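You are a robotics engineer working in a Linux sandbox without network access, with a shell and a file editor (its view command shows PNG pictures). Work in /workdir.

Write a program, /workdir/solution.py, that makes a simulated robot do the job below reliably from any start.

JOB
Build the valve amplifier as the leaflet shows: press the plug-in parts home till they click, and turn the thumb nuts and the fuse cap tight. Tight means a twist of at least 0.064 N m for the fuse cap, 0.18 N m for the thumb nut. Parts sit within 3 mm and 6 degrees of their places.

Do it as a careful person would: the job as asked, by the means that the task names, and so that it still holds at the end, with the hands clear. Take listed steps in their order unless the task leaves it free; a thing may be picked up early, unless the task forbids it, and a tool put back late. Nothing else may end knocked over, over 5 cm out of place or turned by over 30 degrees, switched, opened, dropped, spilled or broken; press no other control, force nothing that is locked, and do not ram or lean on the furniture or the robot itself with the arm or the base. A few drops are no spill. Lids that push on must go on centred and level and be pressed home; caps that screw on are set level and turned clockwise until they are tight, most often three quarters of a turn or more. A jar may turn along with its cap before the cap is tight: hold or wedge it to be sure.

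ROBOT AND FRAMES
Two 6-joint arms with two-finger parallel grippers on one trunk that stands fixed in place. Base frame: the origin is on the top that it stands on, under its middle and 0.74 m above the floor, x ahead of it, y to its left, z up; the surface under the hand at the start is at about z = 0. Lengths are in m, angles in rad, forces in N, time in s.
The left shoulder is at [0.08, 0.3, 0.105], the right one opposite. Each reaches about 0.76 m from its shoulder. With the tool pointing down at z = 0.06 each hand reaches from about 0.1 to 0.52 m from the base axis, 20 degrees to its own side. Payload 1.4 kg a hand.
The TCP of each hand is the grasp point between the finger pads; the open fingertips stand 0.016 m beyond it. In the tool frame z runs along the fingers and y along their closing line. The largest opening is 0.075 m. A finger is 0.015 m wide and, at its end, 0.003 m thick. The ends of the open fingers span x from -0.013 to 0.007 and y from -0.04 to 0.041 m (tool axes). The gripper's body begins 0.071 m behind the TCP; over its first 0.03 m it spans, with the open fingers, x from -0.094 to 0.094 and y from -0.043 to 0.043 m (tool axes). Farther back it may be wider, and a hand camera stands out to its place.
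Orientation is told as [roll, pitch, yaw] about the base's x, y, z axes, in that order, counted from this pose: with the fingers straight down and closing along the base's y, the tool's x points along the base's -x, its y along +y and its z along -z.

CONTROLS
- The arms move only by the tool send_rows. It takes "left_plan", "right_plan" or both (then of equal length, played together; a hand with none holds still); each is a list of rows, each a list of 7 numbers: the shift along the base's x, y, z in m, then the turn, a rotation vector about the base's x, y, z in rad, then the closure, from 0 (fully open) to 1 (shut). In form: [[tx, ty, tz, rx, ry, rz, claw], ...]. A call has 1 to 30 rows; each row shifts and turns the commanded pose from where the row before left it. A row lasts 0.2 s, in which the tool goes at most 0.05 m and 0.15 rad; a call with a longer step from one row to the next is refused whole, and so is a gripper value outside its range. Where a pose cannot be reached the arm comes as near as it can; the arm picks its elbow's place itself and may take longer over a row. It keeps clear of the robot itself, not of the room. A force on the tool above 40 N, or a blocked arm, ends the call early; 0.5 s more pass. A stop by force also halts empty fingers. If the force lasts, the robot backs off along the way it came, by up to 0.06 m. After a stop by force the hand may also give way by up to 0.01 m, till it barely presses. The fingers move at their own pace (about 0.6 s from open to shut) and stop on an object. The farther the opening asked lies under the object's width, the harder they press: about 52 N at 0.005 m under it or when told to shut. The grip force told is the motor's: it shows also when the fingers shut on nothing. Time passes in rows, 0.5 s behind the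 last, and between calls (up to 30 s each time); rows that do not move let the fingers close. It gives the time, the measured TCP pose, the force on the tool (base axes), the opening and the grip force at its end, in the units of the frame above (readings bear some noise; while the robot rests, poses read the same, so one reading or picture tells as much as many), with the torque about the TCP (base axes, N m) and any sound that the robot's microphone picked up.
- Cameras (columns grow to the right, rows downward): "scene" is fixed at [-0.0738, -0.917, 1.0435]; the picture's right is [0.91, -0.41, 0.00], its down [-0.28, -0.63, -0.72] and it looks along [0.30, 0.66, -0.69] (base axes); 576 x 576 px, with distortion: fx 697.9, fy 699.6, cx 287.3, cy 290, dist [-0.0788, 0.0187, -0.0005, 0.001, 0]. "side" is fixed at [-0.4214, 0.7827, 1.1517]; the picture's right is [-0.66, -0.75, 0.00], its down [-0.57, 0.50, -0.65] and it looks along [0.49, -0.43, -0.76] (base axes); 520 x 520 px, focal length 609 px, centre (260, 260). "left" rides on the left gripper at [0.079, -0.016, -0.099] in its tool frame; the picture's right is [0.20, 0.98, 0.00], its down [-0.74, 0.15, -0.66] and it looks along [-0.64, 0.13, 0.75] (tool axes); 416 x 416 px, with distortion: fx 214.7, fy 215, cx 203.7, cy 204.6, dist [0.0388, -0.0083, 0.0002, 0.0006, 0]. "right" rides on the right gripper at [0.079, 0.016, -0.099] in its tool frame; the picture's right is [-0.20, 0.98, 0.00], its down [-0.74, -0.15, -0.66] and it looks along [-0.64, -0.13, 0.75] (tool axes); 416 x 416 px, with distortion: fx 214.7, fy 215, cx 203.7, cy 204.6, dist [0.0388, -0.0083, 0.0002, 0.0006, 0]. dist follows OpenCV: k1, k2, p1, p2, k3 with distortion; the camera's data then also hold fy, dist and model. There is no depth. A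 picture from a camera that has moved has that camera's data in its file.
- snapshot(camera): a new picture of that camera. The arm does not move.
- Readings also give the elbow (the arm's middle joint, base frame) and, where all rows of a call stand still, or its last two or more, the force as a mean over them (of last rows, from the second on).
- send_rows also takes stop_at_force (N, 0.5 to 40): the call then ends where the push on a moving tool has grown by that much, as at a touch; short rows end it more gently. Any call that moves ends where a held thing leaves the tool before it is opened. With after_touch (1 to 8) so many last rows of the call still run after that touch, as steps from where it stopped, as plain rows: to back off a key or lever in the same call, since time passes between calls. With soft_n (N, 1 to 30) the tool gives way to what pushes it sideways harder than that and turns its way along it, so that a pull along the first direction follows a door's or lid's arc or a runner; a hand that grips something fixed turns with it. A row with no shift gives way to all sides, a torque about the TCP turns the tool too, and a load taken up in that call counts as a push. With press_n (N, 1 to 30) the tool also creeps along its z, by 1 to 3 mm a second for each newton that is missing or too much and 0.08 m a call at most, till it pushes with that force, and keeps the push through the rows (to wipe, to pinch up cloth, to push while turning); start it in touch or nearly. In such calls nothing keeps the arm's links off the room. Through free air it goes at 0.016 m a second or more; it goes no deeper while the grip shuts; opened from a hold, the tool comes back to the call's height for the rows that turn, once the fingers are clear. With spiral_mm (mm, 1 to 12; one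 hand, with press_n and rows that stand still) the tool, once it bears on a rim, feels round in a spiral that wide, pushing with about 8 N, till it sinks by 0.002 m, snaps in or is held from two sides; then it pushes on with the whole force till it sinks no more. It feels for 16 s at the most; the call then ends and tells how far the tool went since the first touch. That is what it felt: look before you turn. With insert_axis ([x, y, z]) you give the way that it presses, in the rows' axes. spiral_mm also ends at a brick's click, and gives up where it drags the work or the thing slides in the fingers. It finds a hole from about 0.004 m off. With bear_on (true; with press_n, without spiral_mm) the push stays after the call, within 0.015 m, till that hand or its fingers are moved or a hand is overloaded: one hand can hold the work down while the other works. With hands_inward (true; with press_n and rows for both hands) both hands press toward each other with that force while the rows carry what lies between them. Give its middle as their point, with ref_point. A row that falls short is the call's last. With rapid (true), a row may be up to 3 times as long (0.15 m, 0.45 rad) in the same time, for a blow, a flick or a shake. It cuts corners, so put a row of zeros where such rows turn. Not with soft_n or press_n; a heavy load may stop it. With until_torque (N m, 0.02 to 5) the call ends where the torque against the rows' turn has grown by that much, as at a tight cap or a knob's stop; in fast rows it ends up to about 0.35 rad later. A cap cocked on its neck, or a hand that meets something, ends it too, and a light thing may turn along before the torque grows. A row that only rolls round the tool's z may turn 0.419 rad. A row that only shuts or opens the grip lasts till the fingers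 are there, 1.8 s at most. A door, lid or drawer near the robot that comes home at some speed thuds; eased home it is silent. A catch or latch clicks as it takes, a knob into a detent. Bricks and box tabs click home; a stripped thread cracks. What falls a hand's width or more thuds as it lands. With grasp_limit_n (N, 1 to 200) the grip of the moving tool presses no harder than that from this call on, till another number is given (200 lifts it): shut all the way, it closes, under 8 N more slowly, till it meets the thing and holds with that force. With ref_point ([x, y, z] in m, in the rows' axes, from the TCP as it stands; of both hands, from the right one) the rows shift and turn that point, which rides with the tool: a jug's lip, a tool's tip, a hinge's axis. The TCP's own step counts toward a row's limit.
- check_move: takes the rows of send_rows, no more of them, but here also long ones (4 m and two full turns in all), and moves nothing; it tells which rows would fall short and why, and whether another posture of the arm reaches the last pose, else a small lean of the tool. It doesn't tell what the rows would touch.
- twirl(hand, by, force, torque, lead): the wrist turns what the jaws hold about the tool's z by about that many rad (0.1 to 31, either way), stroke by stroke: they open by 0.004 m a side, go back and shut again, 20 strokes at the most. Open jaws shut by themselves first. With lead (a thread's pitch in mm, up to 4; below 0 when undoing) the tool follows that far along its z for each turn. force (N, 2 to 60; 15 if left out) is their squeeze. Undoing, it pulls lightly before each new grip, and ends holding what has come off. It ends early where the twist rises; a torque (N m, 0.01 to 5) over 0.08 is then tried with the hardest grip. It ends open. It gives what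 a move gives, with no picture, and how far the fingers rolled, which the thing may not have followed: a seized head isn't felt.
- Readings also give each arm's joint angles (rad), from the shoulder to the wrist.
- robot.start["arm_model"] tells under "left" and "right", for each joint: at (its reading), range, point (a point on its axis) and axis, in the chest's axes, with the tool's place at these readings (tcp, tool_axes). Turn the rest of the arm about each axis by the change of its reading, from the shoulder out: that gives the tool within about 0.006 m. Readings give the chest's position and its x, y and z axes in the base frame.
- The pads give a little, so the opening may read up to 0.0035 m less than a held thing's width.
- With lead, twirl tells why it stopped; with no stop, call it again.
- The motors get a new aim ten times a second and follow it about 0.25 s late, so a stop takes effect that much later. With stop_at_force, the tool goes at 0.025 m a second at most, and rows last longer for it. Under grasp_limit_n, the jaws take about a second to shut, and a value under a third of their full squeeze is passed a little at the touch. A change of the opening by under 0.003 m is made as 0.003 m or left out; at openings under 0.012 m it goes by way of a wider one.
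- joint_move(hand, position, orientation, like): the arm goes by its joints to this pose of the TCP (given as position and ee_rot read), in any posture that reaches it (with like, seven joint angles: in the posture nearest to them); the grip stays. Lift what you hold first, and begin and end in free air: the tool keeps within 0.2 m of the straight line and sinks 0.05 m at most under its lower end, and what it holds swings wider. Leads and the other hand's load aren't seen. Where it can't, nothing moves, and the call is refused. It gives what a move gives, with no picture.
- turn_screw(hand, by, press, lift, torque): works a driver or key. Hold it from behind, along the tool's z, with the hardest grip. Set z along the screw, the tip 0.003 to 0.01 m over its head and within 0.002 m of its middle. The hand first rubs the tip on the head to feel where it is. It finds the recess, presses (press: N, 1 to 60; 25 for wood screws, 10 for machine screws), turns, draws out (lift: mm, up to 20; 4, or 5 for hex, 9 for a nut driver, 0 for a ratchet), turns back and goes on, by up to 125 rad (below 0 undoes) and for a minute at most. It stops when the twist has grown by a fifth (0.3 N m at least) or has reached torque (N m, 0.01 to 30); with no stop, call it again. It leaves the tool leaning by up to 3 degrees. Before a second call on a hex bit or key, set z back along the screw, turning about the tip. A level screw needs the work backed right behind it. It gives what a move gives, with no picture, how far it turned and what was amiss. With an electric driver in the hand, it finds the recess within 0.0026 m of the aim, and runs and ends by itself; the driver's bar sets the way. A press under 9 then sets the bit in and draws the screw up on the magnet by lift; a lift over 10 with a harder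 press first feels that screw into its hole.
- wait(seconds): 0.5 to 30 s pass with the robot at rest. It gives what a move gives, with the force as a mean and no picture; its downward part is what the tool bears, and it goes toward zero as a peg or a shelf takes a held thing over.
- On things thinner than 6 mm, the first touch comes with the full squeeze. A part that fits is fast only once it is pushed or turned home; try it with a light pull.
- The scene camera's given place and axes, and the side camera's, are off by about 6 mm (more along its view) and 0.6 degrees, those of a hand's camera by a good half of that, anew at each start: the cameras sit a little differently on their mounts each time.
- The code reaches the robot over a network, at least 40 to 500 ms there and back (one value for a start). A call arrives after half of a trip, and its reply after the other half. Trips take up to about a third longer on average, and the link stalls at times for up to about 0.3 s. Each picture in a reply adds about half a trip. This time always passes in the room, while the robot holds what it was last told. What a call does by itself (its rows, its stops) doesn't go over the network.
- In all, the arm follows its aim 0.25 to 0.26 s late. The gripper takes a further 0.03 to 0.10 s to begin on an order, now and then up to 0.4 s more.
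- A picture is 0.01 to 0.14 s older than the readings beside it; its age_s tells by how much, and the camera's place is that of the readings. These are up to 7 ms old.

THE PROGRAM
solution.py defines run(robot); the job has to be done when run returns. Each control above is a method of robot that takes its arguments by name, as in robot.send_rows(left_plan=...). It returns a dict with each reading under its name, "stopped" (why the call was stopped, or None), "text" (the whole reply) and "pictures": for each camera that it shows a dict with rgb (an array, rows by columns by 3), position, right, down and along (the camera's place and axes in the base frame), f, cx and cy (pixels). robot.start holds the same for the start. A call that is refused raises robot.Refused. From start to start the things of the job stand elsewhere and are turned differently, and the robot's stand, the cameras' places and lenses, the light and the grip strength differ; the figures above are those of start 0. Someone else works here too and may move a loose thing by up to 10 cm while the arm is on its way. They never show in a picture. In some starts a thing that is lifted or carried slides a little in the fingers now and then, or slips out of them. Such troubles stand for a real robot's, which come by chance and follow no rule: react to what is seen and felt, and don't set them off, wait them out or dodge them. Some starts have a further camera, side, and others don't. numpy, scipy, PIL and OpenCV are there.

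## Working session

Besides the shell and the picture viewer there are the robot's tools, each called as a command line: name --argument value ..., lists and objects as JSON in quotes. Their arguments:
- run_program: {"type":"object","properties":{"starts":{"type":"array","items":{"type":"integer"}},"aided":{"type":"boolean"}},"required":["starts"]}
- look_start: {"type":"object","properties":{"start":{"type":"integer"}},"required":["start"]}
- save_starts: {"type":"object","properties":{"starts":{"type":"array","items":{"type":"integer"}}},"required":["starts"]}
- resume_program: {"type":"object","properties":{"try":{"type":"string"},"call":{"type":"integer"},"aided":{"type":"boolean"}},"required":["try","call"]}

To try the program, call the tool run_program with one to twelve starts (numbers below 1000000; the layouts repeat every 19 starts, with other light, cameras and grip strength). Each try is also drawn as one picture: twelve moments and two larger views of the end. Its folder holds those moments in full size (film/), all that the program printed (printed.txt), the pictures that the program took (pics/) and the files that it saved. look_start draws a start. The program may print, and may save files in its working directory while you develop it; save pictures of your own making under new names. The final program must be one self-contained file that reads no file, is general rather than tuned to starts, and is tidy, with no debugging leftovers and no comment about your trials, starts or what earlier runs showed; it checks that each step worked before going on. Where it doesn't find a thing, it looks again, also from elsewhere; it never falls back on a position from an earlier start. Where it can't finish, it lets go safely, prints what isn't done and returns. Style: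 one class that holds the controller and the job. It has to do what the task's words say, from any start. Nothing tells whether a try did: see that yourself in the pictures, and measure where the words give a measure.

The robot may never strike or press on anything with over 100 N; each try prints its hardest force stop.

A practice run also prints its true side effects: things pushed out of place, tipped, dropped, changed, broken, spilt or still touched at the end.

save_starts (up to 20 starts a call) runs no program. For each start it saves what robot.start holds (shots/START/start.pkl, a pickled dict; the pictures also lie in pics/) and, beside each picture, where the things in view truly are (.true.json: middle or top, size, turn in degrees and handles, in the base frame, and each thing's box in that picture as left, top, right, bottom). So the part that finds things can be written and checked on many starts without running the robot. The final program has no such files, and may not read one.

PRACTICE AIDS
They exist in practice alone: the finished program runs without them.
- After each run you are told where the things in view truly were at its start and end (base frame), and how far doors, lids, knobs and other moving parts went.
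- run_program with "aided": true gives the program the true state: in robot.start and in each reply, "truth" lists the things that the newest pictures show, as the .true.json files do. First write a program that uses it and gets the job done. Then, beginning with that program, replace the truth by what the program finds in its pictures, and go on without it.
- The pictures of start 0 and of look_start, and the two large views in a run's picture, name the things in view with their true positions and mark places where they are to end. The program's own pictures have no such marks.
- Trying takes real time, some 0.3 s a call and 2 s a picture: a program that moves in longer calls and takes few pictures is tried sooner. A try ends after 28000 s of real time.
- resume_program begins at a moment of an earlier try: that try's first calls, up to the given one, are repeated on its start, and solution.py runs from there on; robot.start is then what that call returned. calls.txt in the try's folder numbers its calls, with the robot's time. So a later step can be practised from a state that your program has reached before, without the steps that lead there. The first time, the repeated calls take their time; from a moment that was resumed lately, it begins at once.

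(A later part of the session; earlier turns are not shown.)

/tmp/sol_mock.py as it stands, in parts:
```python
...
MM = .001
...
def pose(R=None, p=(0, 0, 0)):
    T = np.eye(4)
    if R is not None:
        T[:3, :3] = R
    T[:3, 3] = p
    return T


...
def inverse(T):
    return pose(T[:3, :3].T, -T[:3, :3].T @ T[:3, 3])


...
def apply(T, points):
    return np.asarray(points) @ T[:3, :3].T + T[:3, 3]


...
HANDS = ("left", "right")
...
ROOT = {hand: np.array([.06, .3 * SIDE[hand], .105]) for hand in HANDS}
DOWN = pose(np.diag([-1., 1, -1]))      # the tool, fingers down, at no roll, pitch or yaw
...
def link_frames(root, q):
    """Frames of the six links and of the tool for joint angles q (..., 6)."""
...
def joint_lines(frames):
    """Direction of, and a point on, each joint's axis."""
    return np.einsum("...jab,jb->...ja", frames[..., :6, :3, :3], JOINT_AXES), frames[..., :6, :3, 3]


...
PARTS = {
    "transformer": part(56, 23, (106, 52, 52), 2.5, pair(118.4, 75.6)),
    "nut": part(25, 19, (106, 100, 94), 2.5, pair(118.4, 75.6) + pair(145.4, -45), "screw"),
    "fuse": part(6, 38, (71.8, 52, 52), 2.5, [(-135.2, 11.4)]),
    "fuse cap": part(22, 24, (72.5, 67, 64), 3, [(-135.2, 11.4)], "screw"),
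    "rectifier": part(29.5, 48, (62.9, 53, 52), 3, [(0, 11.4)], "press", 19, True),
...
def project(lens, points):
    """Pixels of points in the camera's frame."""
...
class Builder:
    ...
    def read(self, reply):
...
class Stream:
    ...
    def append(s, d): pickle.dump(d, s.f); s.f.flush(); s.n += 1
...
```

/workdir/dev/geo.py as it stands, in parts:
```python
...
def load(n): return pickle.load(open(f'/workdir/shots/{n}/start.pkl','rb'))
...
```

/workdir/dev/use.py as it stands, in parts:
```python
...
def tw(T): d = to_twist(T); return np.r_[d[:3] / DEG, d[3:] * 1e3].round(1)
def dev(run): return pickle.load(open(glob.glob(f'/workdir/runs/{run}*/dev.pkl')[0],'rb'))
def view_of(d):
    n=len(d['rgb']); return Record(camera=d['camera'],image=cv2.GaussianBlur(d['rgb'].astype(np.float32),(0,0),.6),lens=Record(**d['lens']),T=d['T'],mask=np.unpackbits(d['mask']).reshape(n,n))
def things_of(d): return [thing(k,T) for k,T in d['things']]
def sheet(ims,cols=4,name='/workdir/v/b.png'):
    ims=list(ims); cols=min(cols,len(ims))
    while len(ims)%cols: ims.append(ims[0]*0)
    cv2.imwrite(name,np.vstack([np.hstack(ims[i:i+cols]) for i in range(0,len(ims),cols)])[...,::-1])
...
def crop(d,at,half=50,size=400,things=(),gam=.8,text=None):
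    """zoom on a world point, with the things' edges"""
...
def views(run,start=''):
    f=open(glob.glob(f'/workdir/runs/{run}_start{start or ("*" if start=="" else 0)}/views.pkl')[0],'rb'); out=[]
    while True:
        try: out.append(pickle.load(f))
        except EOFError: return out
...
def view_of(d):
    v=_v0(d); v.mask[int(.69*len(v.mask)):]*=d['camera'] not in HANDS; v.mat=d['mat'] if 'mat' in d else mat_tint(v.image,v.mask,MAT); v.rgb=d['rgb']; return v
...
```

```bash
cd /workdir && cat > /tmp/a.py <<'E'
exec(open('/workdir/dev/use.py').read())
for s in (57,59,60,61,62,63,64,66,68,70):
    L=pickle.load(open(f'/workdir/runs/028_start{s}/dev.pkl','rb'))['lags']
    hi=[(l['n'],l['load'] and l['load'][:5],int(np.linalg.norm(l['F'])),'t' if l['kw'].get('touch') else 'F') for l in L if np.linalg.norm(l['F'])>26]
    print(s,' '.join('%d:%s:%d%s'%h for h in hi))
# lowering runs
import collections
for s in (57,62,64):
    L=pickle.load(open(f'/workdir/runs/028_start{s}/dev.pkl','rb'))['lags']; run=[]
    for l in L+[dict(kw={})]:
        if l['kw'].get('pace')==.15 and l['kw'].get('touch'): run.append(l)
        else:
            if len(run)>1:
                fr=link_frames(pose(None,ROOT[run[0]['hand']]),run[0]['m1']); ax,p=joint_lines(fr); lev=np.cross(ax,fr[6][:3,3]-p)[:,2]
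                print(s,run[0]['n'],run[0]['load'],'k %.1f'%(1e-3/(lev[:3]**2/450).sum()),' '.join('%d/%.1f'%(r['F'][2],-np.dot(lev,r['err'])*1e3) for r in run))
            run=[]
E
python3 /tmp/a.py | cut -c1-420
```

```text
57 734:None:27F 1070:None:32F 1074:None:30F 1077:None:32F 1078:None:33F 1079:None:30F 1083:None:31F 1086:None:27F 1088:None:29F 1092:None:28F 1093:None:27F 1095:None:29F 1096:None:28F 1097:None:28F 1101:None:31F
59 
60 
61 436:None:28F 437:None:32F 792:None:31F 793:None:37F
62 
63 334:None:28F 335:None:36F 622:capac:36F 705:None:31F 1087:can:27F
64 668:None:32F 669:None:36F 697:None:28F 698:None:33F 717:input:26F 718:input:31F 719:input:35F 720:input:34F 721:input:35F 722:input:37t 730:input:27t 731:input:32t 781:input:26t 782:input:29t 783:input:35t 784:input:31t 787:input:31t 788:input:28t 789:input:35t
66 
68 305:None:26F 306:None:31F 313:None:27F 314:None:38F
70 327:None:31F 328:None:32F
57 125 transformer k 2.4 -6/0.8 -2/2.7
57 129 transformer k 2.4 0/-0.5 -1/-0.9 -1/-0.4 2/0.7 7/1.9 9/3.7
57 169 transformer k 6.4 -2/0.3 -2/0.7 -1/0.0 -2/0.1 -2/0.5
57 175 transformer k 6.4 -3/-0.2 -3/0.3 2/1.3 9/2.9
57 200 nut k 2.3 1/0.4 2/-0.4 2/0.2 1/-0.4 5/0.6 7/1.8 9/3.6
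57 317 nut k 5.7 2/0.9 2/0.7 5/1.4 8/1.9 3/3.1 -3/0.7 1/0.7 7/2.5 13/3.4
57 427 fuse k 7.1 0/0.7 1/0.8 9/2.3 15/4.0
57 437 fuse k 7.2 0/0.4 0/0.8 0/1.2 4/1.9 11/3.7
57 463 fuse cap k 7.1 2/-0.0 2/0.5 3/0.6 2/-0.4 4/0.1 13/1.5 20/3.0
57 554 rectifier k 1.6 0/-0.6 1/0.5 2/1.7 2/2.3 1/1.7 2/1.9 1/1.6 5/1.9 0/2.6 11/23.3 16/34.0
57 615 capacitor k 2.8 0/-1.5 1/-0.3 1/-0.7 1/-0.4 7/0.2 7/1.8 7/1.9 9/3.1 9/4.8 13/5.4
57 661 capacitor k 1.8 2/-0.2 6/1.1 5/3.2
57 670 capacitor k 1.7 -3/0.7 1/2.4 5/12.1 11/21.0
57 710 input valve k 1.9 -3/-0.2 5/0.5 7/1.8 10/3.9
57 715 input valve k 1.9 2/0.1 2/1.3 10/3.0 6/6.4 15/9.0 18/11.0
57 758 input valve k 2.0 1/0.2 6/1.9 8/3.3
57 777 input valve k 2.0 8/5.6 16/7.5
57 816 output valve k 1.7 1/2.2 1/1.6 1/2.5
57 820 output valve k 1.7 2/3.9 8/23.7 20/34.7
57 860 output valve k 2.1 -2/0.3 9/1.6 13/3.1
57 865 output valve k 2.2 5/1.9 8/3.0 10/5.7 12/7.1
57 903 can k 1.9 3/0.9 0/0.7 2/1.7 1/0.6 0/0.1
57 909 can k 1.8 1/2.1 2/1.6 6/2.3 6/3.8 11/14.5 13/20.7
57 965 can k 2.1 2/-1.7 -4/0.2 3/0.7 3/2.1 3/0.6 3/-0.9
57 972 can k 2.0 1/-0.3 3/0.6 4/2.0 5/3.6 5/6.7 13/8.2 18/10.8
57 1014 guard k 2.7 0/-1.4 0/-0.4 0/-1.3 3/0.2 5/1.7 10/3.4 0/2.1 1/1.1 2/0.8 1/0.3 1/1.8 1/1.5 2/2.2 1/1.2 8/1.3 13/2.8
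57 1053 nut k 1.5 1/-3.0 1/-2.1 2/-1.4 2/0.1 2/-0.1 2/-0.3 -1/1.5 8/3.0 9/4.7
57 1285 nut k 2.3 -4/0.7 1/-2.5 2/-0.2 2/-0.7 2/0.4 0/0.8 4/1.7 8/3.0
57 1395 knob k 2.1 1/-1.0 8/0.8 10/2.4
57 1402 knob k 2.1 2/1.5 2/2.5
57 1405 knob k 2.1 0/0.1 6/1.4 7/2.7 8/7.8 14/9.8
57 1432 knob k 3.6 0/-1.2 2/-0.7 3/-0.6 2/-0.4 2/-0.4 3/-0.6 2/-1.7 6/-0.3 11/1.2 15/2.7 15/6.1 19/7.7
62 120 transformer k 2.6 -5/0.3 -2/-0.3 -2/-1.1 -2/-1.2 -3/0.2 -2/0.2
62 127 transformer k 2.6 -2/-1.1 -2/-0.1 1/-0.2 6/1.2 8/3.1
62 163 transformer k 2.3 -2/1.4 -2/1.0 -2/1.3 -3/0.9 -3/3.1
62 169 transformer k 2.4 -5/-0.2 -2/-0.5 -2/0.8 1/0.5 4/2.2 7/3.7
62 195 nut k 2.6 1/-0.5 2/-0.0 0/1.4 3/1.8 0/2.8
62 201 nut k 2.6 5/1.7 13/3.2
62 310 nut k 2.4 2/1.3 2/1.4 2/1.6 0/1.6 2/0.8 8/2.1 10/3.4
62 411 fuse k 3.0 -1/-1.3 1/0.2 4/1.2 9/2.9
62 421 fuse k 3.0 -1/1.9 1/1.8 1/2.1 8/2.9
62 448 fuse cap k 3.1 3/-0.4 3/-0.4 10/1.2 12/2.7 16/4.1
62 456 fuse cap k 3.1 0/0.6 6/2.2 14/3.9
62 579 rectifier k 3.6 4/1.6 7/3.2
62 584 rectifier k 3.7 1/0.3 2/0.4 8/1.1 11/2.5 19/3.4
62 626 capacitor k 3.6 5/-0.7 10/0.9 16/2.5
62 632 capacitor k 3.5 -2/0.0 1/0.3 6/0.1 10/1.6 14/3.1 8/5.0 16/6.8 18/8.1
62 702 capacitor k 3.7 1/-0.2 1/0.6 1/-0.5 1/-0.2 1/0.2 4/0.9 6/2.7 9/4.5 19/5.6
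62 745 input valve k 5.1 2/0.1 2/1.1 4/0.9 12/2.8
62 751 input valve k 5.2 1/0.8 8/1.7 15/3.5 7/4.8 12/6.1 14/7.3
62 789 input valve k 5.2 6/0.8 10/2.7
62 793 input valve k 5.3 0/1.0 5/1.1 11/3.2 7/4.7 15/6.2 16/8.2
62 835 output valve k 4.3 2/0.3 1/0.9 9/1.6 14/3.2
62 841 output valve k 4.4 0/1.3 4/1.5 11/2.6 9/3.2 16/3.7 18/4.2
62 896 output valve k 4.0 3/1.0 6/0.9 7/2.6
62 901 output valve k 4.2 1/1.1 3/1.6 11/3.0 5/3.1 11/3.8 16/4.8
62 941 can k 4.5 1/0.1 2/-0.2 1/0.8 2/0.7 2/1.2
62 947 can k 4.4 1/0.4 2/-0.3 7/0.3 13/1.8 15/2.8
62 988 can k 4.4 1/1.0 2/1.3 3/1.2 2/1.2 3/1.3
62 994 can k 4.5 -1/-0.5 3/0.6 9/1.9 12/3.7 11/3.1 12/2.9
62 1034 guard k 4.7 0/0.8 0/0.3 0/0.9 4/2.1 11/3.4 0/2.1 1/0.6 1/1.5 8/2.2 15/4.2
62 1047 guard k 4.6 0/0.2 1/1.3 2/0.3 2/1.5 6/2.5
62 1071 nut k 3.4 1/-0.3 7/0.7 11/2.2 16/3.7
62 1077 nut k 3.5 8/1.2 8/2.9
62 1199 nut k 3.3 1/1.8 0/1.8 2/2.3
62 1203 nut k 3.3 1/0.6 1/0.9 4/1.3 12/2.9
62 1313 knob k 4.9 1/0.2 6/2.0 14/2.9
62 1317 knob k 4.8 2/-0.3 2/-0.4 2/-0.7 6/0.7 13/1.1 15/2.4 12/7.7 14/10.4
62 1357 knob k 4.8 2/0.5 5/1.2 16/2.8
62 1365 knob k 4.7 2/0.3 2/-0.8 2/-1.2 2/-0.3 7/1.2 15/2.8 8/4.8 14/5.1
64 115 transformer k 2.9 -5/-0.3 0/0.3 0/1.1 -1/1.2 -2/0.0
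64 121 transformer k 3.0 -2/-0.4 -1/0.2 -2/-0.2 4/0.3 7/2.0 11/3.7
64 146 transformer k 2.6 -3/0.1 -4/-0.0 -3/1.1 -1/1.0 -2/1.5 -2/1.9
64 153 transformer k 2.6 -3/-0.3 -3/0.0 -2/-0.3 -1/0.3 3/1.8 5/3.5
64 180 nut k 3.1 2/0.5 2/0.5 2/1.2 1/1.3 3/1.1 6/2.0 9/3.5
64 308 nut k 2.6 1/-0.9 0/-0.9 4/1.0 2/-0.1 1/0.3 4/0.8 9/2.1 13/3.5
64 411 fuse k 3.1 0/-0.8 2/0.9 4/0.3 9/1.7 11/3.6
64 421 fuse k 3.1 2/-1.2 2/-1.2 2/-0.3 9/0.7 14/2.3 16/3.9
64 447 fuse cap k 3.2 1/-1.9 5/-0.9 9/0.7 10/2.3
64 455 fuse cap k 3.2 6/0.2 9/2.1 14/3.8
64 545 rectifier k 3.6 1/-1.3 2/-0.5 0/-0.7 2/-0.9 1/-0.7 2/-0.2 1/0.2 2/0.0 1/0.0 2/0.3 8/1.6 7/3.0 11/4.1 16/5.6
64 595 capacitor k 4.8 1/-1.3 0/-0.3 2/-0.3 1/-0.4 2/-0.7 2/-0.8 8/1.1 13/1.5 19/3.5
64 640 capacitor k 3.9 0/1.0 3/2.1 11/4.0
64 646 capacitor k 4.0 -2/1.2 2/1.4 1/2.1 7/2.5 6/4.8 10/6.0 18/7.5 20/8.6
64 722 input valve k 6.6 36/1.2 16/5.4
64 728 input valve k 6.3 13/0.3 23/0.1 26/1.1 31/2.7
64 781 input valve k 6.2 26/0.7 29/2.1 34/3.4
64 786 input valve k 5.6 25/0.5 31/0.8 28/0.9 34/2.6
64 827 output valve k 5.1 2/-0.3 1/-1.2 2/-0.8 1/-0.3 8/0.4 11/2.4 14/3.1
64 877 output valve k 4.3 1/0.5 0/0.5 1/-0.1 4/0.9 10/2.0 7/2.9
64 932 can k 5.1 2/-0.0 2/-0.9 2/0.2 2/1.2 2/0.5
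64 938 can k 5.2 2/0.3 7/1.0 14/2.4 11/2.6 15/2.9
64 976 can k 5.0 1/-0.4 1/-0.8 2/0.0 0/-0.2 2/0.6
64 982 can k 5.0 3/0.2 7/0.9 14/2.2 17/3.5
64 1006 guard k 5.4 5/0.5 11/2.4 14/3.7
64 1016 guard k 5.5 0/1.1 1/1.6 0/1.1 0/0.6 2/0.6 4/0.9 11/2.4
64 1050 guard k 5.2 0/-0.4 7/1.3 14/3.0
64 1063 guard k 5.3 0/0.3 1/0.1 0/0.4 1/0.1 1/0.2 2/-0.4 2/0.6 2/0.5 2/0.3 10/1.1 16/2.9
64 1108 nut k 5.7 1/0.3 2/0.6 8/1.8 13/3.7
64 1114 nut k 5.8 1/0.4 3/0.9 9/2.5
64 1236 nut k 4.2 1/-1.5 2/-1.3 1/-1.0 1/-1.1 0/-0.8 5/0.8 9/1.7 14/3.2
64 1354 knob k 6.4 2/-0.0 2/0.8 3/1.0 2/1.5 1/1.4 0/1.7 2/0.2 1/0.4 2/0.6 9/1.8 14/2.9 5/10.8 13/14.4
64 1387 knob k 4.9 1/0.9 2/1.5 2/-0.1 2/0.5 3/-0.1 3/0.2 2/0.2 8/1.1 14/2.7 8/4.7 15/5.7 15/7.1
```

```bash
cd /workdir && cat > /tmp/a.py <<'E'
exec(open('/workdir/dev/use.py').read())
V=[d for d in views('028',64) if 694<d['n']<791]
ims=[]
for d in V:
    v=view_of(d); T=things_of(d); ch=[t for t in T if t.kind=='chassis'][0]
    if d['n'] in (696,701,706,711,714,716,774,776) or len(V)<9 or d['n']>700:
        ims.append(crop(d,(208,170),130,416,[]))
    print(d['n'],d['camera'],tw(inverse(ch.T)@d['arms']['right']['tool']),d['arms']['right']['width'],d['arms']['right']['motor'].round(2).tolist(), d['arms']['right']['grip'] is not None and tw(d['arms']['right']['grip']))
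sheet(ims[:6]+ims[-6:])
L=pickle.load(open('/workdir/runs/028_start64/dev.pkl','rb'))['lags']
for l in L:
    if 708<l['n']<719 or 770<l['n']<791: print(l['n'],l['done'],(l['err']*1e3).round(),l['F'],l['M'].round(2).tolist(),l['m1'].round(2).tolist(),l['kw'])
E
python3 /tmp/a.py
```

```text
695 left [-73.9 119.3  29.5 171.1  -5.7 294.3] 0.0456 [-0.51, -0.35, 1.55, 1.22, -0.01, -0.02] [-101.7 -144.8    3.5    6.6    0.1   41.3]
701 left [-73.9 119.2  29.5 171.1  -5.9 294.5] 0.0456 [-0.51, -0.35, 1.55, 1.22, -0.01, -0.02] [-101.7 -144.8    3.5    6.6    0.1   41.3]
703 left [-73.9 119.2  29.5 171.1  -5.9 294.9] 0.0456 [-0.51, -0.35, 1.55, 1.22, -0.01, -0.02] [-101.7 -144.8    3.5    6.6    0.1   41.3]
711 right [ 108.5  -67.8  -78.9 -373.3  -26.6  111.2] 0.0199 [0.8, 0.26, 2.13, -0.37, 0.58, 0.77] [128.1 126.3   0.2  -0.4   0.   40.4]
714 right [  75.4 -163.     0.    29.7  -45.6  117.7] 0.0199 [-0.08, -0.14, 2.0, 1.33, 0.0, 0.66] [128.1 126.3   0.2  -0.4   0.   40.4]
716 right [  75.3 -163.     0.4   29.1  -47.2  109.5] 0.0199 [-0.07, -0.14, 2.03, 1.3, 0.0, 0.67] [128.1 126.3   0.2  -0.4   0.   40.4]
735 right [  76.7 -162.1    1.    29.9  -45.9  130.7] 0.032 [-0.07, -0.13, 1.94, 1.39, 0.01, 0.65] [128.1 126.3   0.2  -0.4   0.   40.4]
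737 right [-146.1  -35.7   44.9  -56.   256.7  124.2] 0.032 [0.05, 0.57, 1.2, 1.03, 0.62, -1.86] [128.1 126.3   0.2  -0.4   0.   40.4]
739 right [-72.2 137.   20.7 -91.3 169.   91.9] 0.032 [0.36, 0.46, 1.41, 1.0, -0.39, 0.93] [128.1 126.3   0.2  -0.4   0.   40.4]
741 right [ 104.8 -140.3   -9.5  -57.8  173.    66.1] 0.0429 [0.12, 0.77, 1.01, 1.33, 0.12, 0.44] [128.1 126.3   0.2  -0.4   0.   40.4]
747 right [ 116.5 -130.1  -10.1  -66.4  179.6   42.8] 0.0203 [0.15, 0.84, 0.98, 1.3, 0.14, 0.29] [  6.6  90.2   6.5 -23.9   0.    9.1]
755 left [-74.2 119.7  29.2 175.3  -7.  296.6] 0.0343 [-0.52, -0.34, 1.53, 1.24, 0.0, -0.03] [  6.6  90.2   6.5 -23.9   0.    9.1]
761 left [-74.2 119.6  29.2 175.2  -7.1 297.2] 0.0343 [-0.52, -0.34, 1.52, 1.24, 0.0, -0.03] [  6.6  90.2   6.5 -23.9   0.    9.1]
763 left [-74.2 119.6  29.2 175.1  -7.2 297.3] 0.0343 [-0.52, -0.34, 1.52, 1.24, 0.0, -0.03] [  6.6  90.2   6.5 -23.9   0.    9.1]
770 right [ 110.1  -77.5  -67.6 -239.9   31.7  119.3] 0.0199 [0.42, 0.15, 2.06, 0.21, 0.83, 0.46] [127.2 127.2   0.2   2.    0.   40.3]
773 right [-162.8   76.    -0.5  -30.8  -42.3  113.6] 0.0199 [0.4, -0.03, 1.91, 1.3, -0.0, -0.27] [127.2 127.2   0.2   2.    0.   40.3]
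775 right [162.8 -75.8   0.4 -30.4 -43.2 107.3] 0.0199 [0.39, -0.03, 1.94, 1.28, 0.01, -0.27] [127.2 127.2   0.2   2.    0.   40.3]
710 True [ 14.  -6.  -6.  47. -19.  22.] [-1.5 -2.5 -2.7] [-0.03, -0.04, 0.11] [-0.16, -0.78, 2.58, 0.53, -0.77, 1.19] {}
712 True [-28.  17. -23.  19.  40. -20.] [-2.5 -1.3 -5.4] [0.05, -0.04, -0.07] [0.52, -0.37, 1.58, 1.13, -0.01, -0.05] {'rest': 0}
713 True [  4.   0.  17. -18.  -4.  12.] [-4.5  1.2 -2.6] [0.04, -0.06, -0.07] [-0.08, -0.14, 2.0, 1.33, 0.0, 0.66] {'rest': 2}
715 True [  2.   3.   5. -13.  -3.   1.] [ 3.6 -2.2 12.9] [-0.04, -0.01, 0.08] [-0.07, -0.14, 2.03, 1.3, 0.0, 0.67] {'pace': 0.4, 'rest': 1}
717 True [  3.   7.   3. -24.  -4.   2.] [ 3.1 -3.2 26.6] [-0.18, -0.11, 0.03] [-0.07, -0.14, 2.05, 1.29, 0.0, 0.67] {'pace': 0.4, 'rest': 1}
718 True [ -1.   2.   4. -23.  -0.   3.] [-1.7 -5.6 30.9] [0.01, -0.36, -0.08] [-0.06, -0.14, 2.04, 1.29, -0.0, 0.67] {'rest': 1}
771 True [-14.   9. -21.  22.  27. -11.] [ 0.3  0.1 -2.7] [0.02, -0.06, -0.07] [0.51, -0.36, 1.57, 1.13, 0.0, -0.06] {'rest': 0}
772 True [-3. -3.  4.  0.  7. -4.] [0.1 0.1 2.9] [-0.08, 0.0, -0.02] [0.4, -0.03, 1.91, 1.3, -0.0, -0.27] {'rest': 2}
774 True [ 3. -5.  4. -4. -3.  5.] [2.5 1.6 2.2] [-0.09, 0.0, -0.02] [0.39, -0.03, 1.94, 1.28, 0.01, -0.27] {'pace': 0.4, 'rest': 1}
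776 True [-1.  7.  1. -6. -0.  3.] [4.6 0.7 8.4] [0.04, 0.07, -0.08] [0.4, -0.05, 1.96, 1.26, 0.0, -0.28] {'pace': 0.4, 'rest': 1}
777 True [-0.  2.  4. -8. -0. -0.] [-2.3  0.5 10.5] [0.14, -0.04, -0.03] [0.4, -0.03, 1.95, 1.27, 0.0, -0.28] {'rest': 1}
778 True [ 1.  9. -3. -2. -0.  0.] [ 0.1  2.9 19.7] [0.06, -0.05, -0.09] [0.4, -0.03, 1.95, 1.27, 0.0, -0.28] {'rest': 1}
779 True [ -1.  -7.   8. -12.   3.  -0.] [ 0.8  0.6 21.7] [0.2, -0.03, -0.07] [0.4, -0.01, 1.93, 1.28, -0.0, -0.28] {'rest': 1}
780 True [ -3.   2.  -2. -19.   9.  -4.] [ 1.8  1.4 22.6] [0.21, 0.04, 0.04] [0.41, -0.02, 1.95, 1.27, -0.01, -0.27] {'pace': 0.3, 'rest': 1}
781 True [  0.  -2.  -0. -22.   3.  -2.] [ 2.3  1.2 26.7] [0.03, -0.03, -0.06] [0.4, -0.02, 1.95, 1.27, 0.0, -0.27] {'pace': 0.15, 'rest': 1, 'touch': True}
782 True [ -0.  -1.   4. -28.   3.  -2.] [ 3.2  2.3 29.6] [0.05, 0.03, -0.05] [0.4, -0.02, 1.95, 1.27, 0.0, -0.27] {'pace': 0.15, 'rest': 1, 'touch': True}
783 True [  1.  -2.   9. -34.   2.   0.] [ 4.2  4.6 34.7] [0.02, 0.0, -0.06] [0.4, -0.02, 1.96, 1.27, 0.0, -0.27] {'pace': 0.15, 'rest': 1, 'touch': True}
784 True [  7.   3.   9. -14. -31.  -8.] [ 1.3  6.5 30.8] [0.01, -0.03, -0.09] [0.39, -0.05, 1.98, 1.25, 0.01, -0.28] {'pace': 0.2, 'rest': 1, 'touch': True}
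785 True [  4.  -4.   3. -80.   5.  -2.] [-3.9 -2.8 24. ] [0.06, -0.08, 0.08] [0.4, -0.01, 1.95, 1.23, 0.02, -0.27] {'pace': 0.2, 'rest': 1, 'touch': True}
786 True [ 0.  4.  2. 16. -6. -3.] [ 3.   1.1 25.5] [0.2, -0.19, 0.07] [0.4, -0.04, 1.98, 1.21, 0.01, -0.27] {'pace': 0.15, 'rest': 1, 'touch': True}
787 True [ 1. -1.  7. 10. -7. -3.] [ 3.4  2.5 31.1] [0.21, -0.24, 0.01] [0.4, -0.03, 1.98, 1.21, 0.01, -0.27] {'pace': 0.15, 'rest': 1, 'touch': True}
788 True [ 1. -1.  5. -4. -1. -8.] [ 0.6  1.1 28.2] [0.22, -0.22, 0.03] [0.4, -0.03, 1.99, 1.22, 0.0, -0.26] {'pace': 0.15, 'rest': 1, 'touch': True}
789 True [  3.   1.   9. -12.  -2.  -9.] [ 3.7  4.4 34.9] [0.17, -0.18, -0.08] [0.39, -0.03, 1.99, 1.22, 0.0, -0.26] {'pace': 0.15, 'rest': 1, 'touch': True}
790 True [ 0. -2.  8. -3.  2. -4.] [ 0.2  1.4 23.4] [0.28, -0.28, 0.06] [0.39, -0.03, 1.99, 1.22, 0.0, -0.26] {'pace': 0.3}
```

View /workdir/v/b.png

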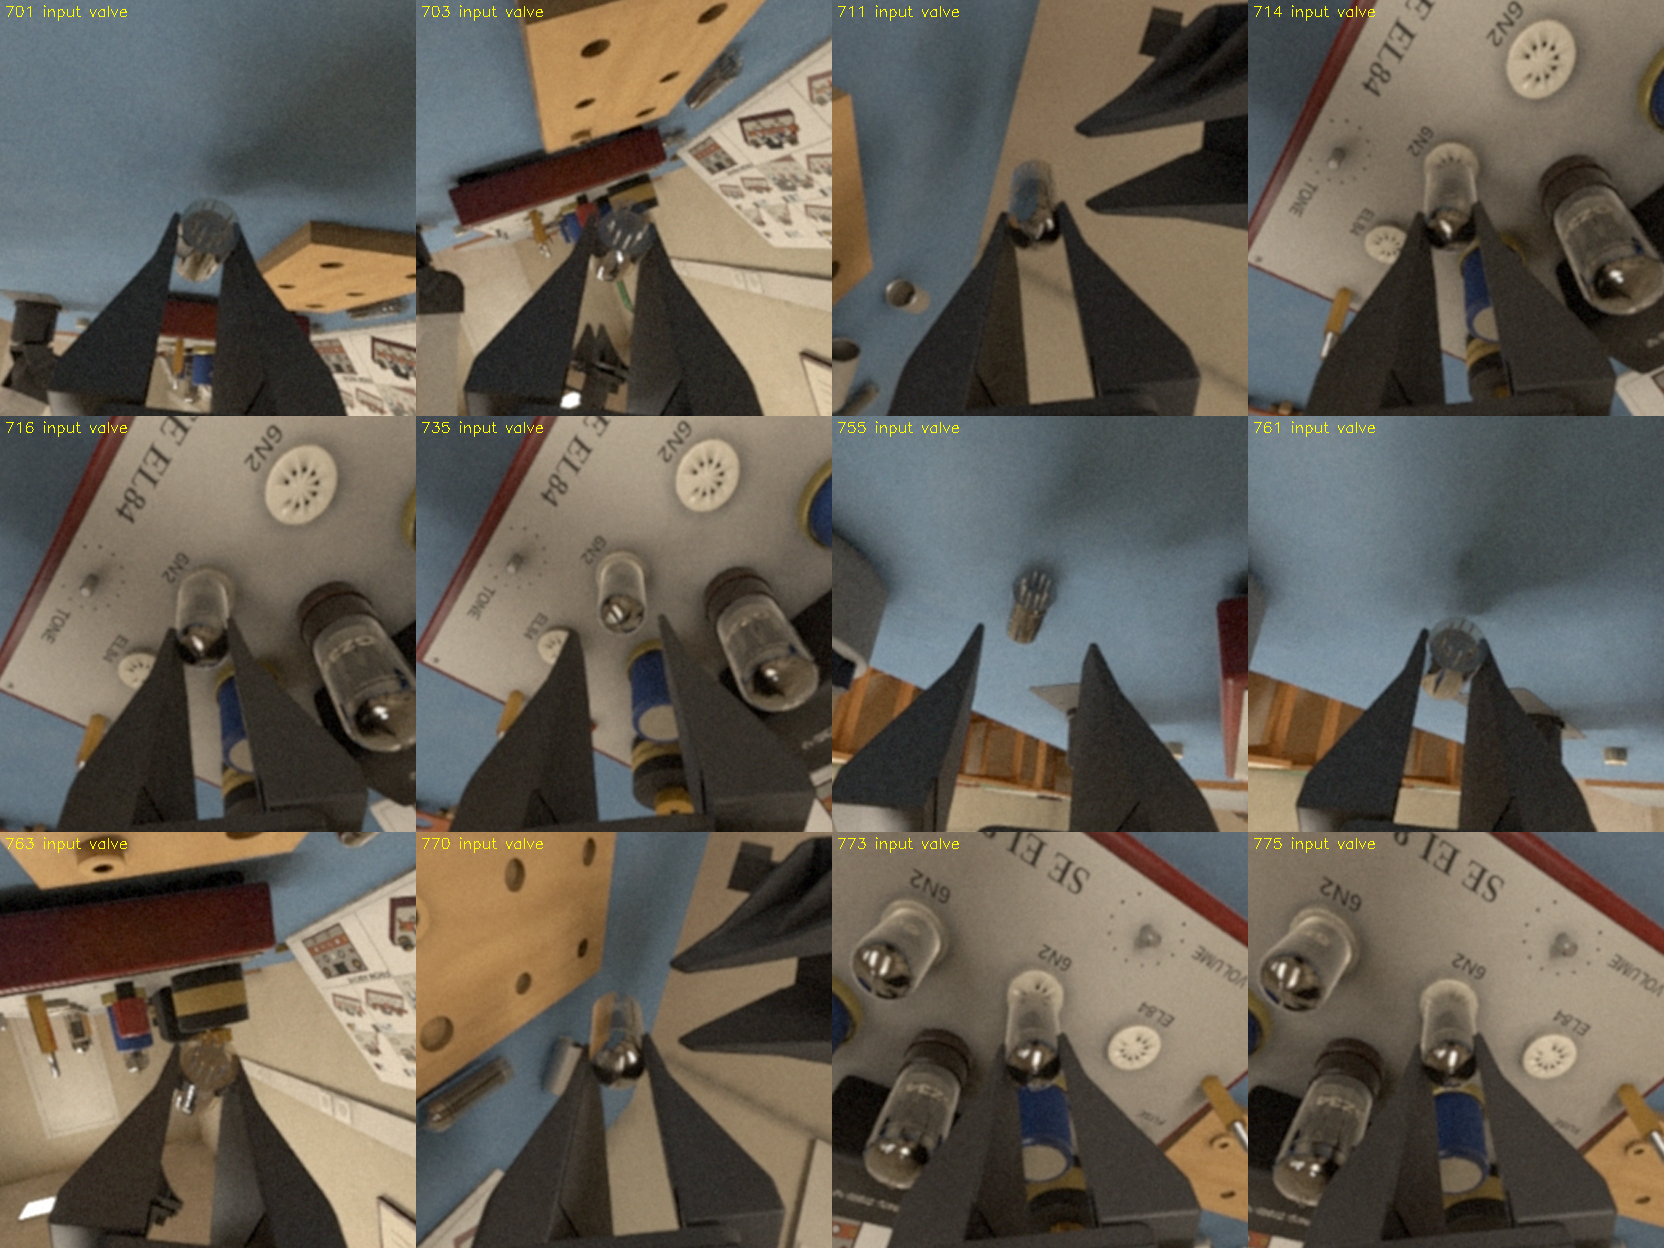

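```bash
cd /workdir && cat > /tmp/a.py <<'E'
exec(open('/workdir/dev/use.py').read())
ims=[]
def draw(d,h):
    a=d['arms'][h]; T=a['tool']@a['grip']; v=view_of(d)
    c=project(v.lens,apply(inverse(v.T),apply(T,[0,0,.027]))); half=45; size=400; k=size/2/half
    im=crop(d,c,half,size)
    for z,r,col in ((0,6.5,(255,0,0)),(7,10.7,(0,255,0)),(47,10.7,(0,255,255)),(54,1,(255,0,255))):
        aa=np.arange(16)*np.pi/8; P=apply(T,np.c_[r*np.cos(aa),r*np.sin(aa),z+0*aa]*MM)
        for p in (project(v.lens,apply(inverse(v.T),P))-c)*k+size/2: cv2.circle(im,(int(p[0]),int(p[1])),2,col,-1)
    return im
for s,ns in ((64,(701,703,711,714)),(64,(761,763,770,773)),(62,None)):
    V=views('028',s)
    V=[d for d in V if d['camera'] in HANDS and d['arms'][d['camera']]['load']=='input valve' and (ns is None or d['n'] in ns)]
    if ns is None:
        i=[k for k,d in enumerate(V) if abs(d['arms'][d['camera']]['grip'][2,3]-.041)<.004 and d['arms'][d['camera']]['grip'][2,2]<-.8][0]; V=V[i-2:i+2]
    ims+=[draw(d,d['camera']) for d in V]
sheet(ims)
E
python3 /tmp/a.py
```

```text
(no output)
```

View /workdir/v/b.png

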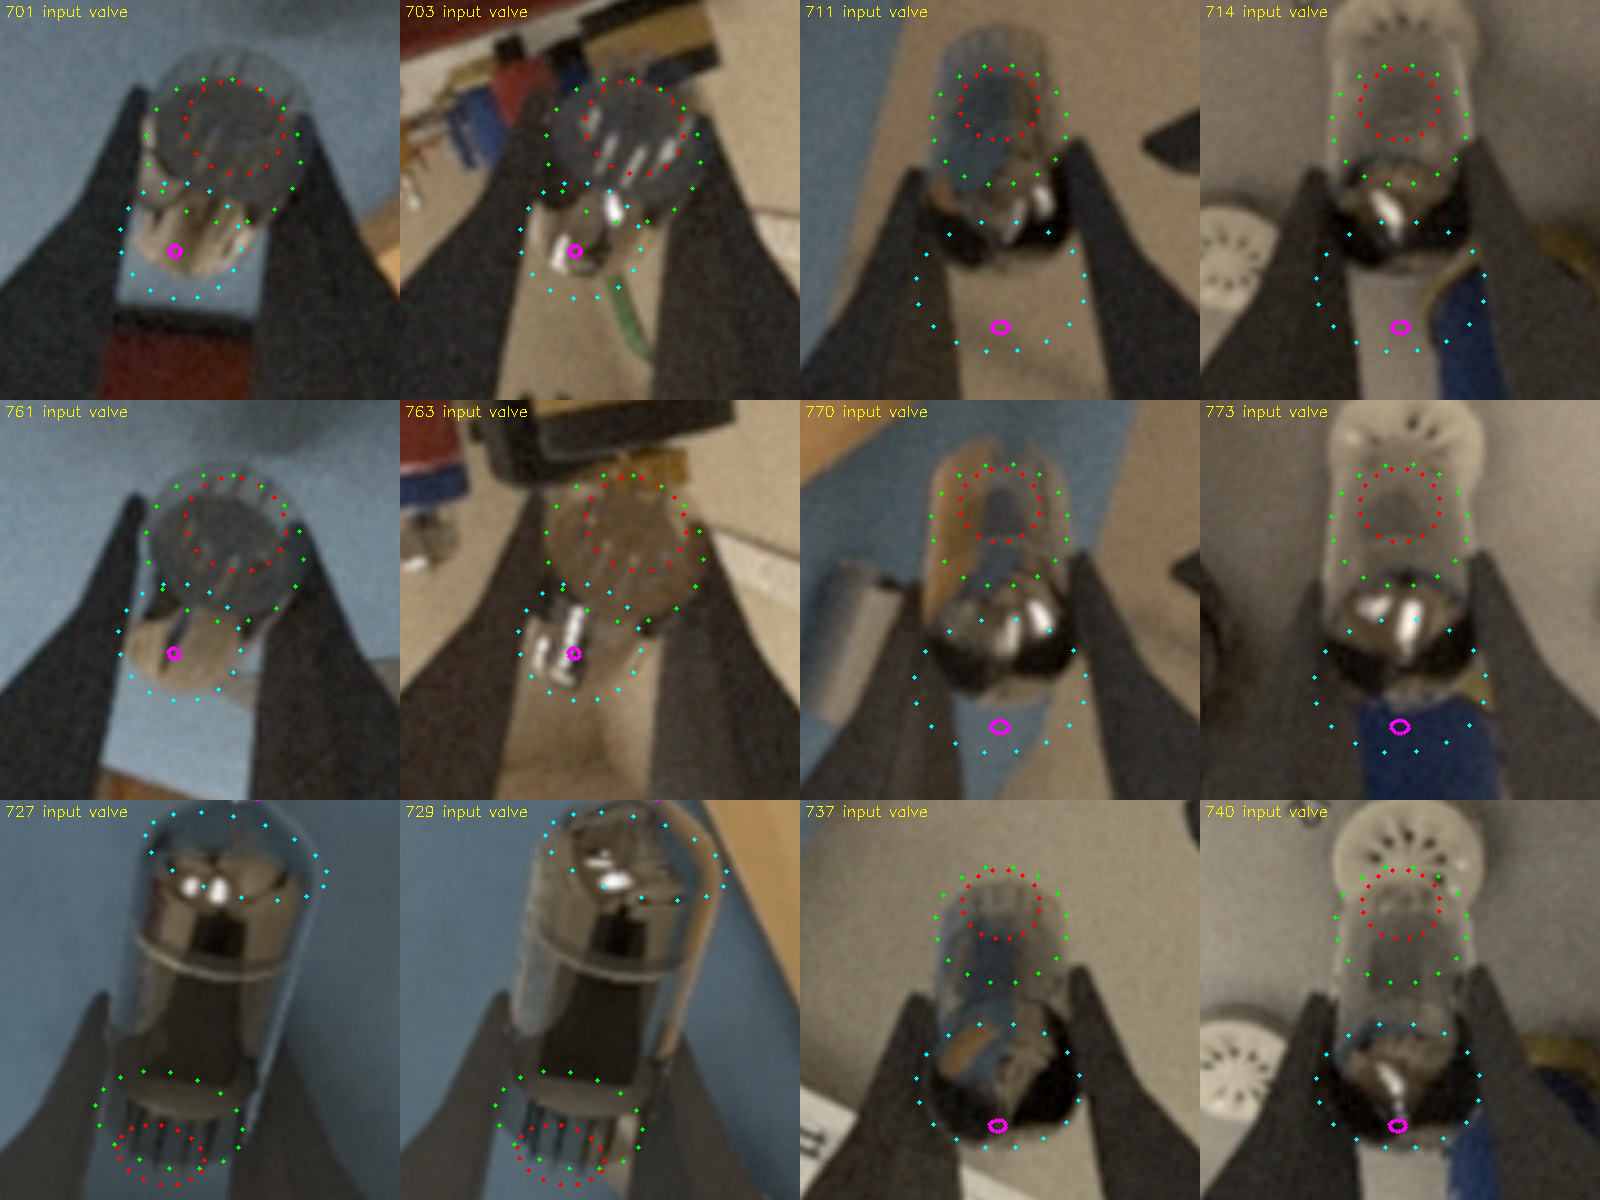

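```bash
cd /workdir && awk '/===== output valve 1/,0' runs/028_start61/log.txt | cut -c1-200 | head -40; echo; awk '/===== nut 2/,0' runs/028_start70/log.txt | cut -c1-200 | head -30; grep -m3 -A1 -B8 "missed the nut" runs/028_start70/log.txt | cut -c1-200 | head -12
```

```text
===== output valve 1 t 1798.8
CHECKPOINT outputvalve1 call 913
   fits output valve {'left': (1, np.float64(0.9)), 'right': (0, np.float64(inf))}
   route output valve (None, inf)
   ends output valve 1.7538091838253864
   route output valve (None, inf)
   relay output valve ('left', np.float64(0.4))
   locate output valve (np.float64(1.61), np.float64(1.0))
   pick fit output valve [-0.  -0.  -4.6  2.9 -1.5  0. ] 0.45 107
TROUBLE n 923 the left hand missed the output valve ['do_step', 'do_step', 'fetch', 'relay', 'pick_up', 'close_on']
  blob [228.5 470.9] 1476 ('can', 2350, np.float64(1.62), 0)
  blob [141.5 386.7] 1044 ('output valve', 1413, np.float64(1.66), 0)
===== output valve 1 t 1854.0
   fits output valve {'left': (1, np.float64(0.9)), 'right': (0, np.float64(inf))}
   route output valve (None, inf)
   ends output valve 1.8289892788196214
   route output valve (None, inf)
   relay output valve ('left', np.float64(0.4))
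   locate output valve (np.float64(1.64), np.float64(1.0))
   pick fit output valve [ 0.   0.   0.6  2.8 -0.6  0.1] 0.58 106
TROUBLE n 951 the left hand missed the output valve ['do_step', 'do_step', 'fetch', 'relay', 'pick_up', 'close_on']
  blob [229.2 471.9] 1480 ('can', 1768, np.float64(1.75), 0)
  blob [140.7 387.8] 1012 ('output valve', 1747, np.float64(1.66), 0)
===== output valve 1 t 1903.2
   fits output valve {'left': (1, np.float64(0.9)), 'right': (0, np.float64(inf))}
   route output valve (None, inf)
   ends output valve 1.9059231998535069
   route output valve (None, inf)
   relay output valve ('left', np.float64(0.4))
   locate output valve (np.float64(1.64), np.float64(1.0))
   pick fit output valve [-0.  -0.  -3.8  1.8 -1.   0. ] 0.41 108
TROUBLE n 978 the left hand missed the output valve ['do_step', 'do_step', 'fetch', 'relay', 'pick_up', 'close_on']
  blob [227.2 466.6] 1424 ('can', 2437, np.float64(1.76), 0)
  blob [141.5 385.1] 1112 ('output valve', 1884, np.float64(1.79), 0)
===== output valve 1 t 1958.0
   fits output valve {'left': (1, np.float64(0.9)), 'right': (0, np.float64(inf))}
   route output valve (None, inf)
   ends output valve 1.5793821641998191
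   route output valve (None, inf)
   relay output valve ('left', np.float64(0.4))

===== nut 2 t 2172.2
CHECKPOINT nut2 call 1151
   fits nut {'left': (0, np.float64(inf)), 'right': (0, np.float64(0.7))}
   route nut ('right', np.float64(0.7))
   locate nut (np.float64(2.97), np.float64(1.0))
   pick fit nut [ 0.  -0.  -0.  -0.8 -0.   0.2] 0.97 99
TROUBLE n 1157 the right hand missed the nut ['do_step', 'do_step', 'fetch', 'pick_up', 'close_on']
  blob [  65.3 -155.8] 844 ('nut', 1384, np.float64(2.44), 1)
===== nut 2 t 2197.1
   fits nut {'left': (0, np.float64(inf)), 'right': (0, np.float64(0.7))}
   route nut ('right', np.float64(0.7))
   locate nut (np.float64(2.98), np.float64(1.0))
   pick fit nut [-0.  -0.  -0.  -0.9 -0.1  0.3] 0.94 99
TROUBLE n 1171 the right hand missed the nut ['do_step', 'do_step', 'fetch', 'pick_up', 'close_on']
  blob [  65.8 -155.9] 680 ('nut', 1627, np.float64(2.99), 1)
===== nut 2 t 2221.8
   fits nut {'left': (0, np.float64(inf)), 'right': (0, np.float64(0.7))}
   route nut ('right', np.float64(0.7))
   locate nut (np.float64(2.96), np.float64(1.0))
   pick fit nut [ 0.  -0.  -0.  -0.9  0.5  0.3] 0.95 99
TROUBLE n 1188 the right hand missed the nut ['do_step', 'do_step', 'fetch', 'pick_up', 'close_on']
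  blob [  65.9 -156.3] 668 ('nut', 1744, np.float64(3.12), 1)
===== nut 2 t 2243.5
   fits nut {'left': (0, np.float64(inf)), 'right': (0, np.float64(0.7))}
   route nut ('right', np.float64(0.7))
   locate nut (np.float64(2.96), np.float64(1.0))
   pick fit nut [-0.  -0.  -0.  -0.5 -0.   0.3] 0.93 99
TROUBLE n 1203 the right hand missed the nut ['do_step', 'do_step', 'fetch', 'pick_up', 'close_on']
  blob [  65.3 -155.4] 652 ('nut', 1555, np.float64(2.81), 1)
===== nut 2 t 2269.3
[2.0N 6.5 -1.1 -2.2]felt True n 157 mid [ 1.4 -0.8 75.9] TR None F [ 6.1  5.8 -0.7] M [-13.   7.  -6.] w 55.2 
    (array([-118.,   75.,   73.]), 0, -65.0, [0.052, 0.094])
===== nut 0 t 303.8
CHECKPOINT nut0 call 161
   fits nut {'left': (0, np.float64(inf)), 'right': (0, np.float64(1.1))}
   route nut ('right', np.float64(1.1))
   locate nut (np.float64(3.04), np.float64(1.0))
   pick fit nut [-0.  -0.  -0.  -0.7  0.4  0.2] 0.89 99
TROUBLE n 167 the right hand missed the nut ['do_step', 'do_step', 'fetch', 'pick_up', 'close_on']
  blob [  65.8 -155.7] 672 ('nut', 1759, np.float64(3.14), 1)
--
[2.0N 0.5 -0.4 -0.3][2.0N -4.2 -0.4 -0.2][2.6N 1.9 -0.5 -0.3][1.6N -2.6 -0.9 -0.3][2.9N 4.9 -1.2 -1.1][1.7N -0.8 -2.6 -2.8]felt True n 1147 mid [ 1.1  0.4 91.9] TR None F [3.5 2.2 9.9] M [-5. 10.  1.]
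```

```bash
cd /workdir && cat > /tmp/a.py <<'E'
exec(open('/workdir/dev/use.py').read())
ims=[]
for s,lo,hi in ((61,918,925),(61,946,952),(70,1151,1158),(70,1166,1172),(63,610,618),(64,665,671)):
    L=pickle.load(open(f'/workdir/runs/028_start{s}/dev.pkl','rb'))['lags']
    for l in L:
        if lo<l['n']<hi: print(s,l['n'],l['hand'][0],l['done'],(l['err']*1e3).round(),l['F'],l['m1'].round(2).tolist(),l['kw'])
    for d in views('028',s):
        if lo<d['n']<hi and d['camera'] in HANDS:
            ims.append(crop(d,(208,170),150,400,[t for t in things_of(d) if t.kind in PARTS])); a=d['arms'][d['camera']]; print('   view',d['n'],tw(a['tool']@inverse(DOWN)),a['width'])
sheet(ims)
E
python3 /tmp/a.py; sed -n '920,926p' runs/028_start61/calls_log.txt | cut -c1-150
```

```text
61 920 l True [   6.   19.   77. -100.    6.   58.] [-1.1  0.7  1.2] [1.09, -0.4, 2.49, 1.21, 0.06, -1.34] {'rest': 1, 'stop_at_force': 25}
61 921 l True [  6.  19.  76. -98.   4.  58.] [-1.4  0.3  1.5] [1.09, -0.41, 2.49, 1.21, 0.06, -1.34] {'rest': 1}
61 922 l True [  6.  18.  77. -98.   4.  58.] [-0.7 -1.1  1.2] [1.09, -0.4, 2.49, 1.21, 0.06, -1.34] {'rest': 1}
   view 919 [  3.6  10.5 141.9 150.5 390.5  63.2] 0.0432
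61 948 l True [   2.   11.   80. -100.   -1.   -5.] [1.2 1.2 2.2] [1.11, -0.4, 2.49, 1.21, 0.06, -1.33] {'rest': 1, 'stop_at_force': 25}
61 949 l True [  3.  12.  79. -95.  -1.  -6.] [2.  1.  2.6] [1.11, -0.4, 2.49, 1.21, 0.06, -1.33] {'rest': 1}
61 950 l True [  3.  12.  79. -95.  -1.  -6.] [0.9 1.2 1.9] [1.11, -0.4, 2.49, 1.21, 0.06, -1.33] {'rest': 1}
   view 947 [  3.6  10.4 140.8 145.2 392.4  63.9] 0.0429
70 1152 r True [ 45.   3.  39. -16. -21. 171.] [ 1.4 -0.5  1.9] [1.18, -0.46, 2.38, 1.2, 0.05, 1.06] {'rest': 2}
70 1154 r True [  31.   35.  127. -152.  -11.  104.] [ 1.2 -0.3  2.3] [1.2, -0.44, 2.45, 1.13, 0.04, 1.13] {'rest': 1, 'stop_at_force': 25}
70 1155 r True [  33.   35.  121. -147.  -11.  102.] [0.7 0.7 2.1] [1.19, -0.44, 2.46, 1.12, 0.04, 1.13] {'rest': 1}
70 1156 r True [  33.   35.  121. -147.  -11.  102.] [0.5 1.7 2.7] [1.19, -0.44, 2.46, 1.12, 0.04, 1.13] {'rest': 1}
   view 1153 [   1.9    0.4    7.3   71.6 -156.    74.7] 0.0474
70 1168 r True [  -3.   35.   92. -126.   -1.   -6.] [-1.4 -0.3  2. ] [1.22, -0.44, 2.48, 1.1, 0.03, 1.24] {'rest': 1, 'stop_at_force': 25}
70 1169 r True [  -3.   35.   91. -124.   -1.   -6.] [-1.2  0.7  2.5] [1.22, -0.44, 2.48, 1.1, 0.03, 1.24] {'rest': 1}
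70 1170 r True [  -3.   35.   91. -124.   -1.   -6.] [-1.2  0.5  3.5] [1.22, -0.44, 2.48, 1.1, 0.03, 1.24] {'rest': 1}
   view 1167 [   0.2   -0.1    0.1   64.9 -155.2   63.1] 0.047
63 612 r True [-12.  -6.  -4.  19.  14. -14.] [-0.3 -1.7  2.7] [0.18, -0.26, 2.27, 0.06, 0.68, 0.76] {'rest': 2}
63 613 r True [ 10.   9.  -5. -27. -11.   7.] [-7.2 -7.7  1. ] [0.26, -0.13, 2.24, -0.04, 0.62, 0.79] {'rest': 1, 'stop_at_force': 25}
63 614 r True [ 1. -4.  4. -9. -3.  1.] [-9.5 -8.1 -0.1] [0.27, -0.12, 2.23, -0.05, 0.61, 0.8] {'rest': 1}
63 615 r True [-1. -2.  2.  4.  1.  1.] [-5.2 -6.9 -0.6] [0.27, -0.12, 2.22, -0.06, 0.61, 0.8] {'rest': 1}
   view 611 [-41.8  22.4  52.6 414.5 -64.3 164.1] 0.0332
64 667 l True [-17.   4.   7. -36.   1.  -9.] [-1.1  6.1 17. ] [-0.47, -0.53, 2.65, 0.69, -0.42, 0.85] {'rest': 1, 'stop_at_force': 25}
64 668 l True [  4.   1.   7. -28. -23.  16.] [-8.7 10.7 29.8] [-0.5, -0.52, 2.65, 0.69, -0.39, 0.83] {'rest': 1}
64 669 l True [  1.   2.  -1. -25. -17.  12.] [-7.2 10.2 34.1] [-0.49, -0.52, 2.66, 0.68, -0.4, 0.83] {'rest': 1}
   view 666 [-20.8 -24.3 -80.6 200.6 211.6  54.6] 0.0425
920 t=1815.4 send_rows {'left_plan': 4, 'stop_at_force': 25} None []
921 t=1816.3 send_rows {'left_plan': 3} None []
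922 t=1817.2 send_rows {'left_plan': 3} None []
923 t=1818.4 send_rows {'left_plan': 1, 'grasp_limit_n': 200} None []
924 t=1820.1 wait {'seconds': 1} None []
925 t=1821.1 send_rows {'left_plan': 1} None []
926 t=1822.4 send_rows {'left_plan': 3} None []
```

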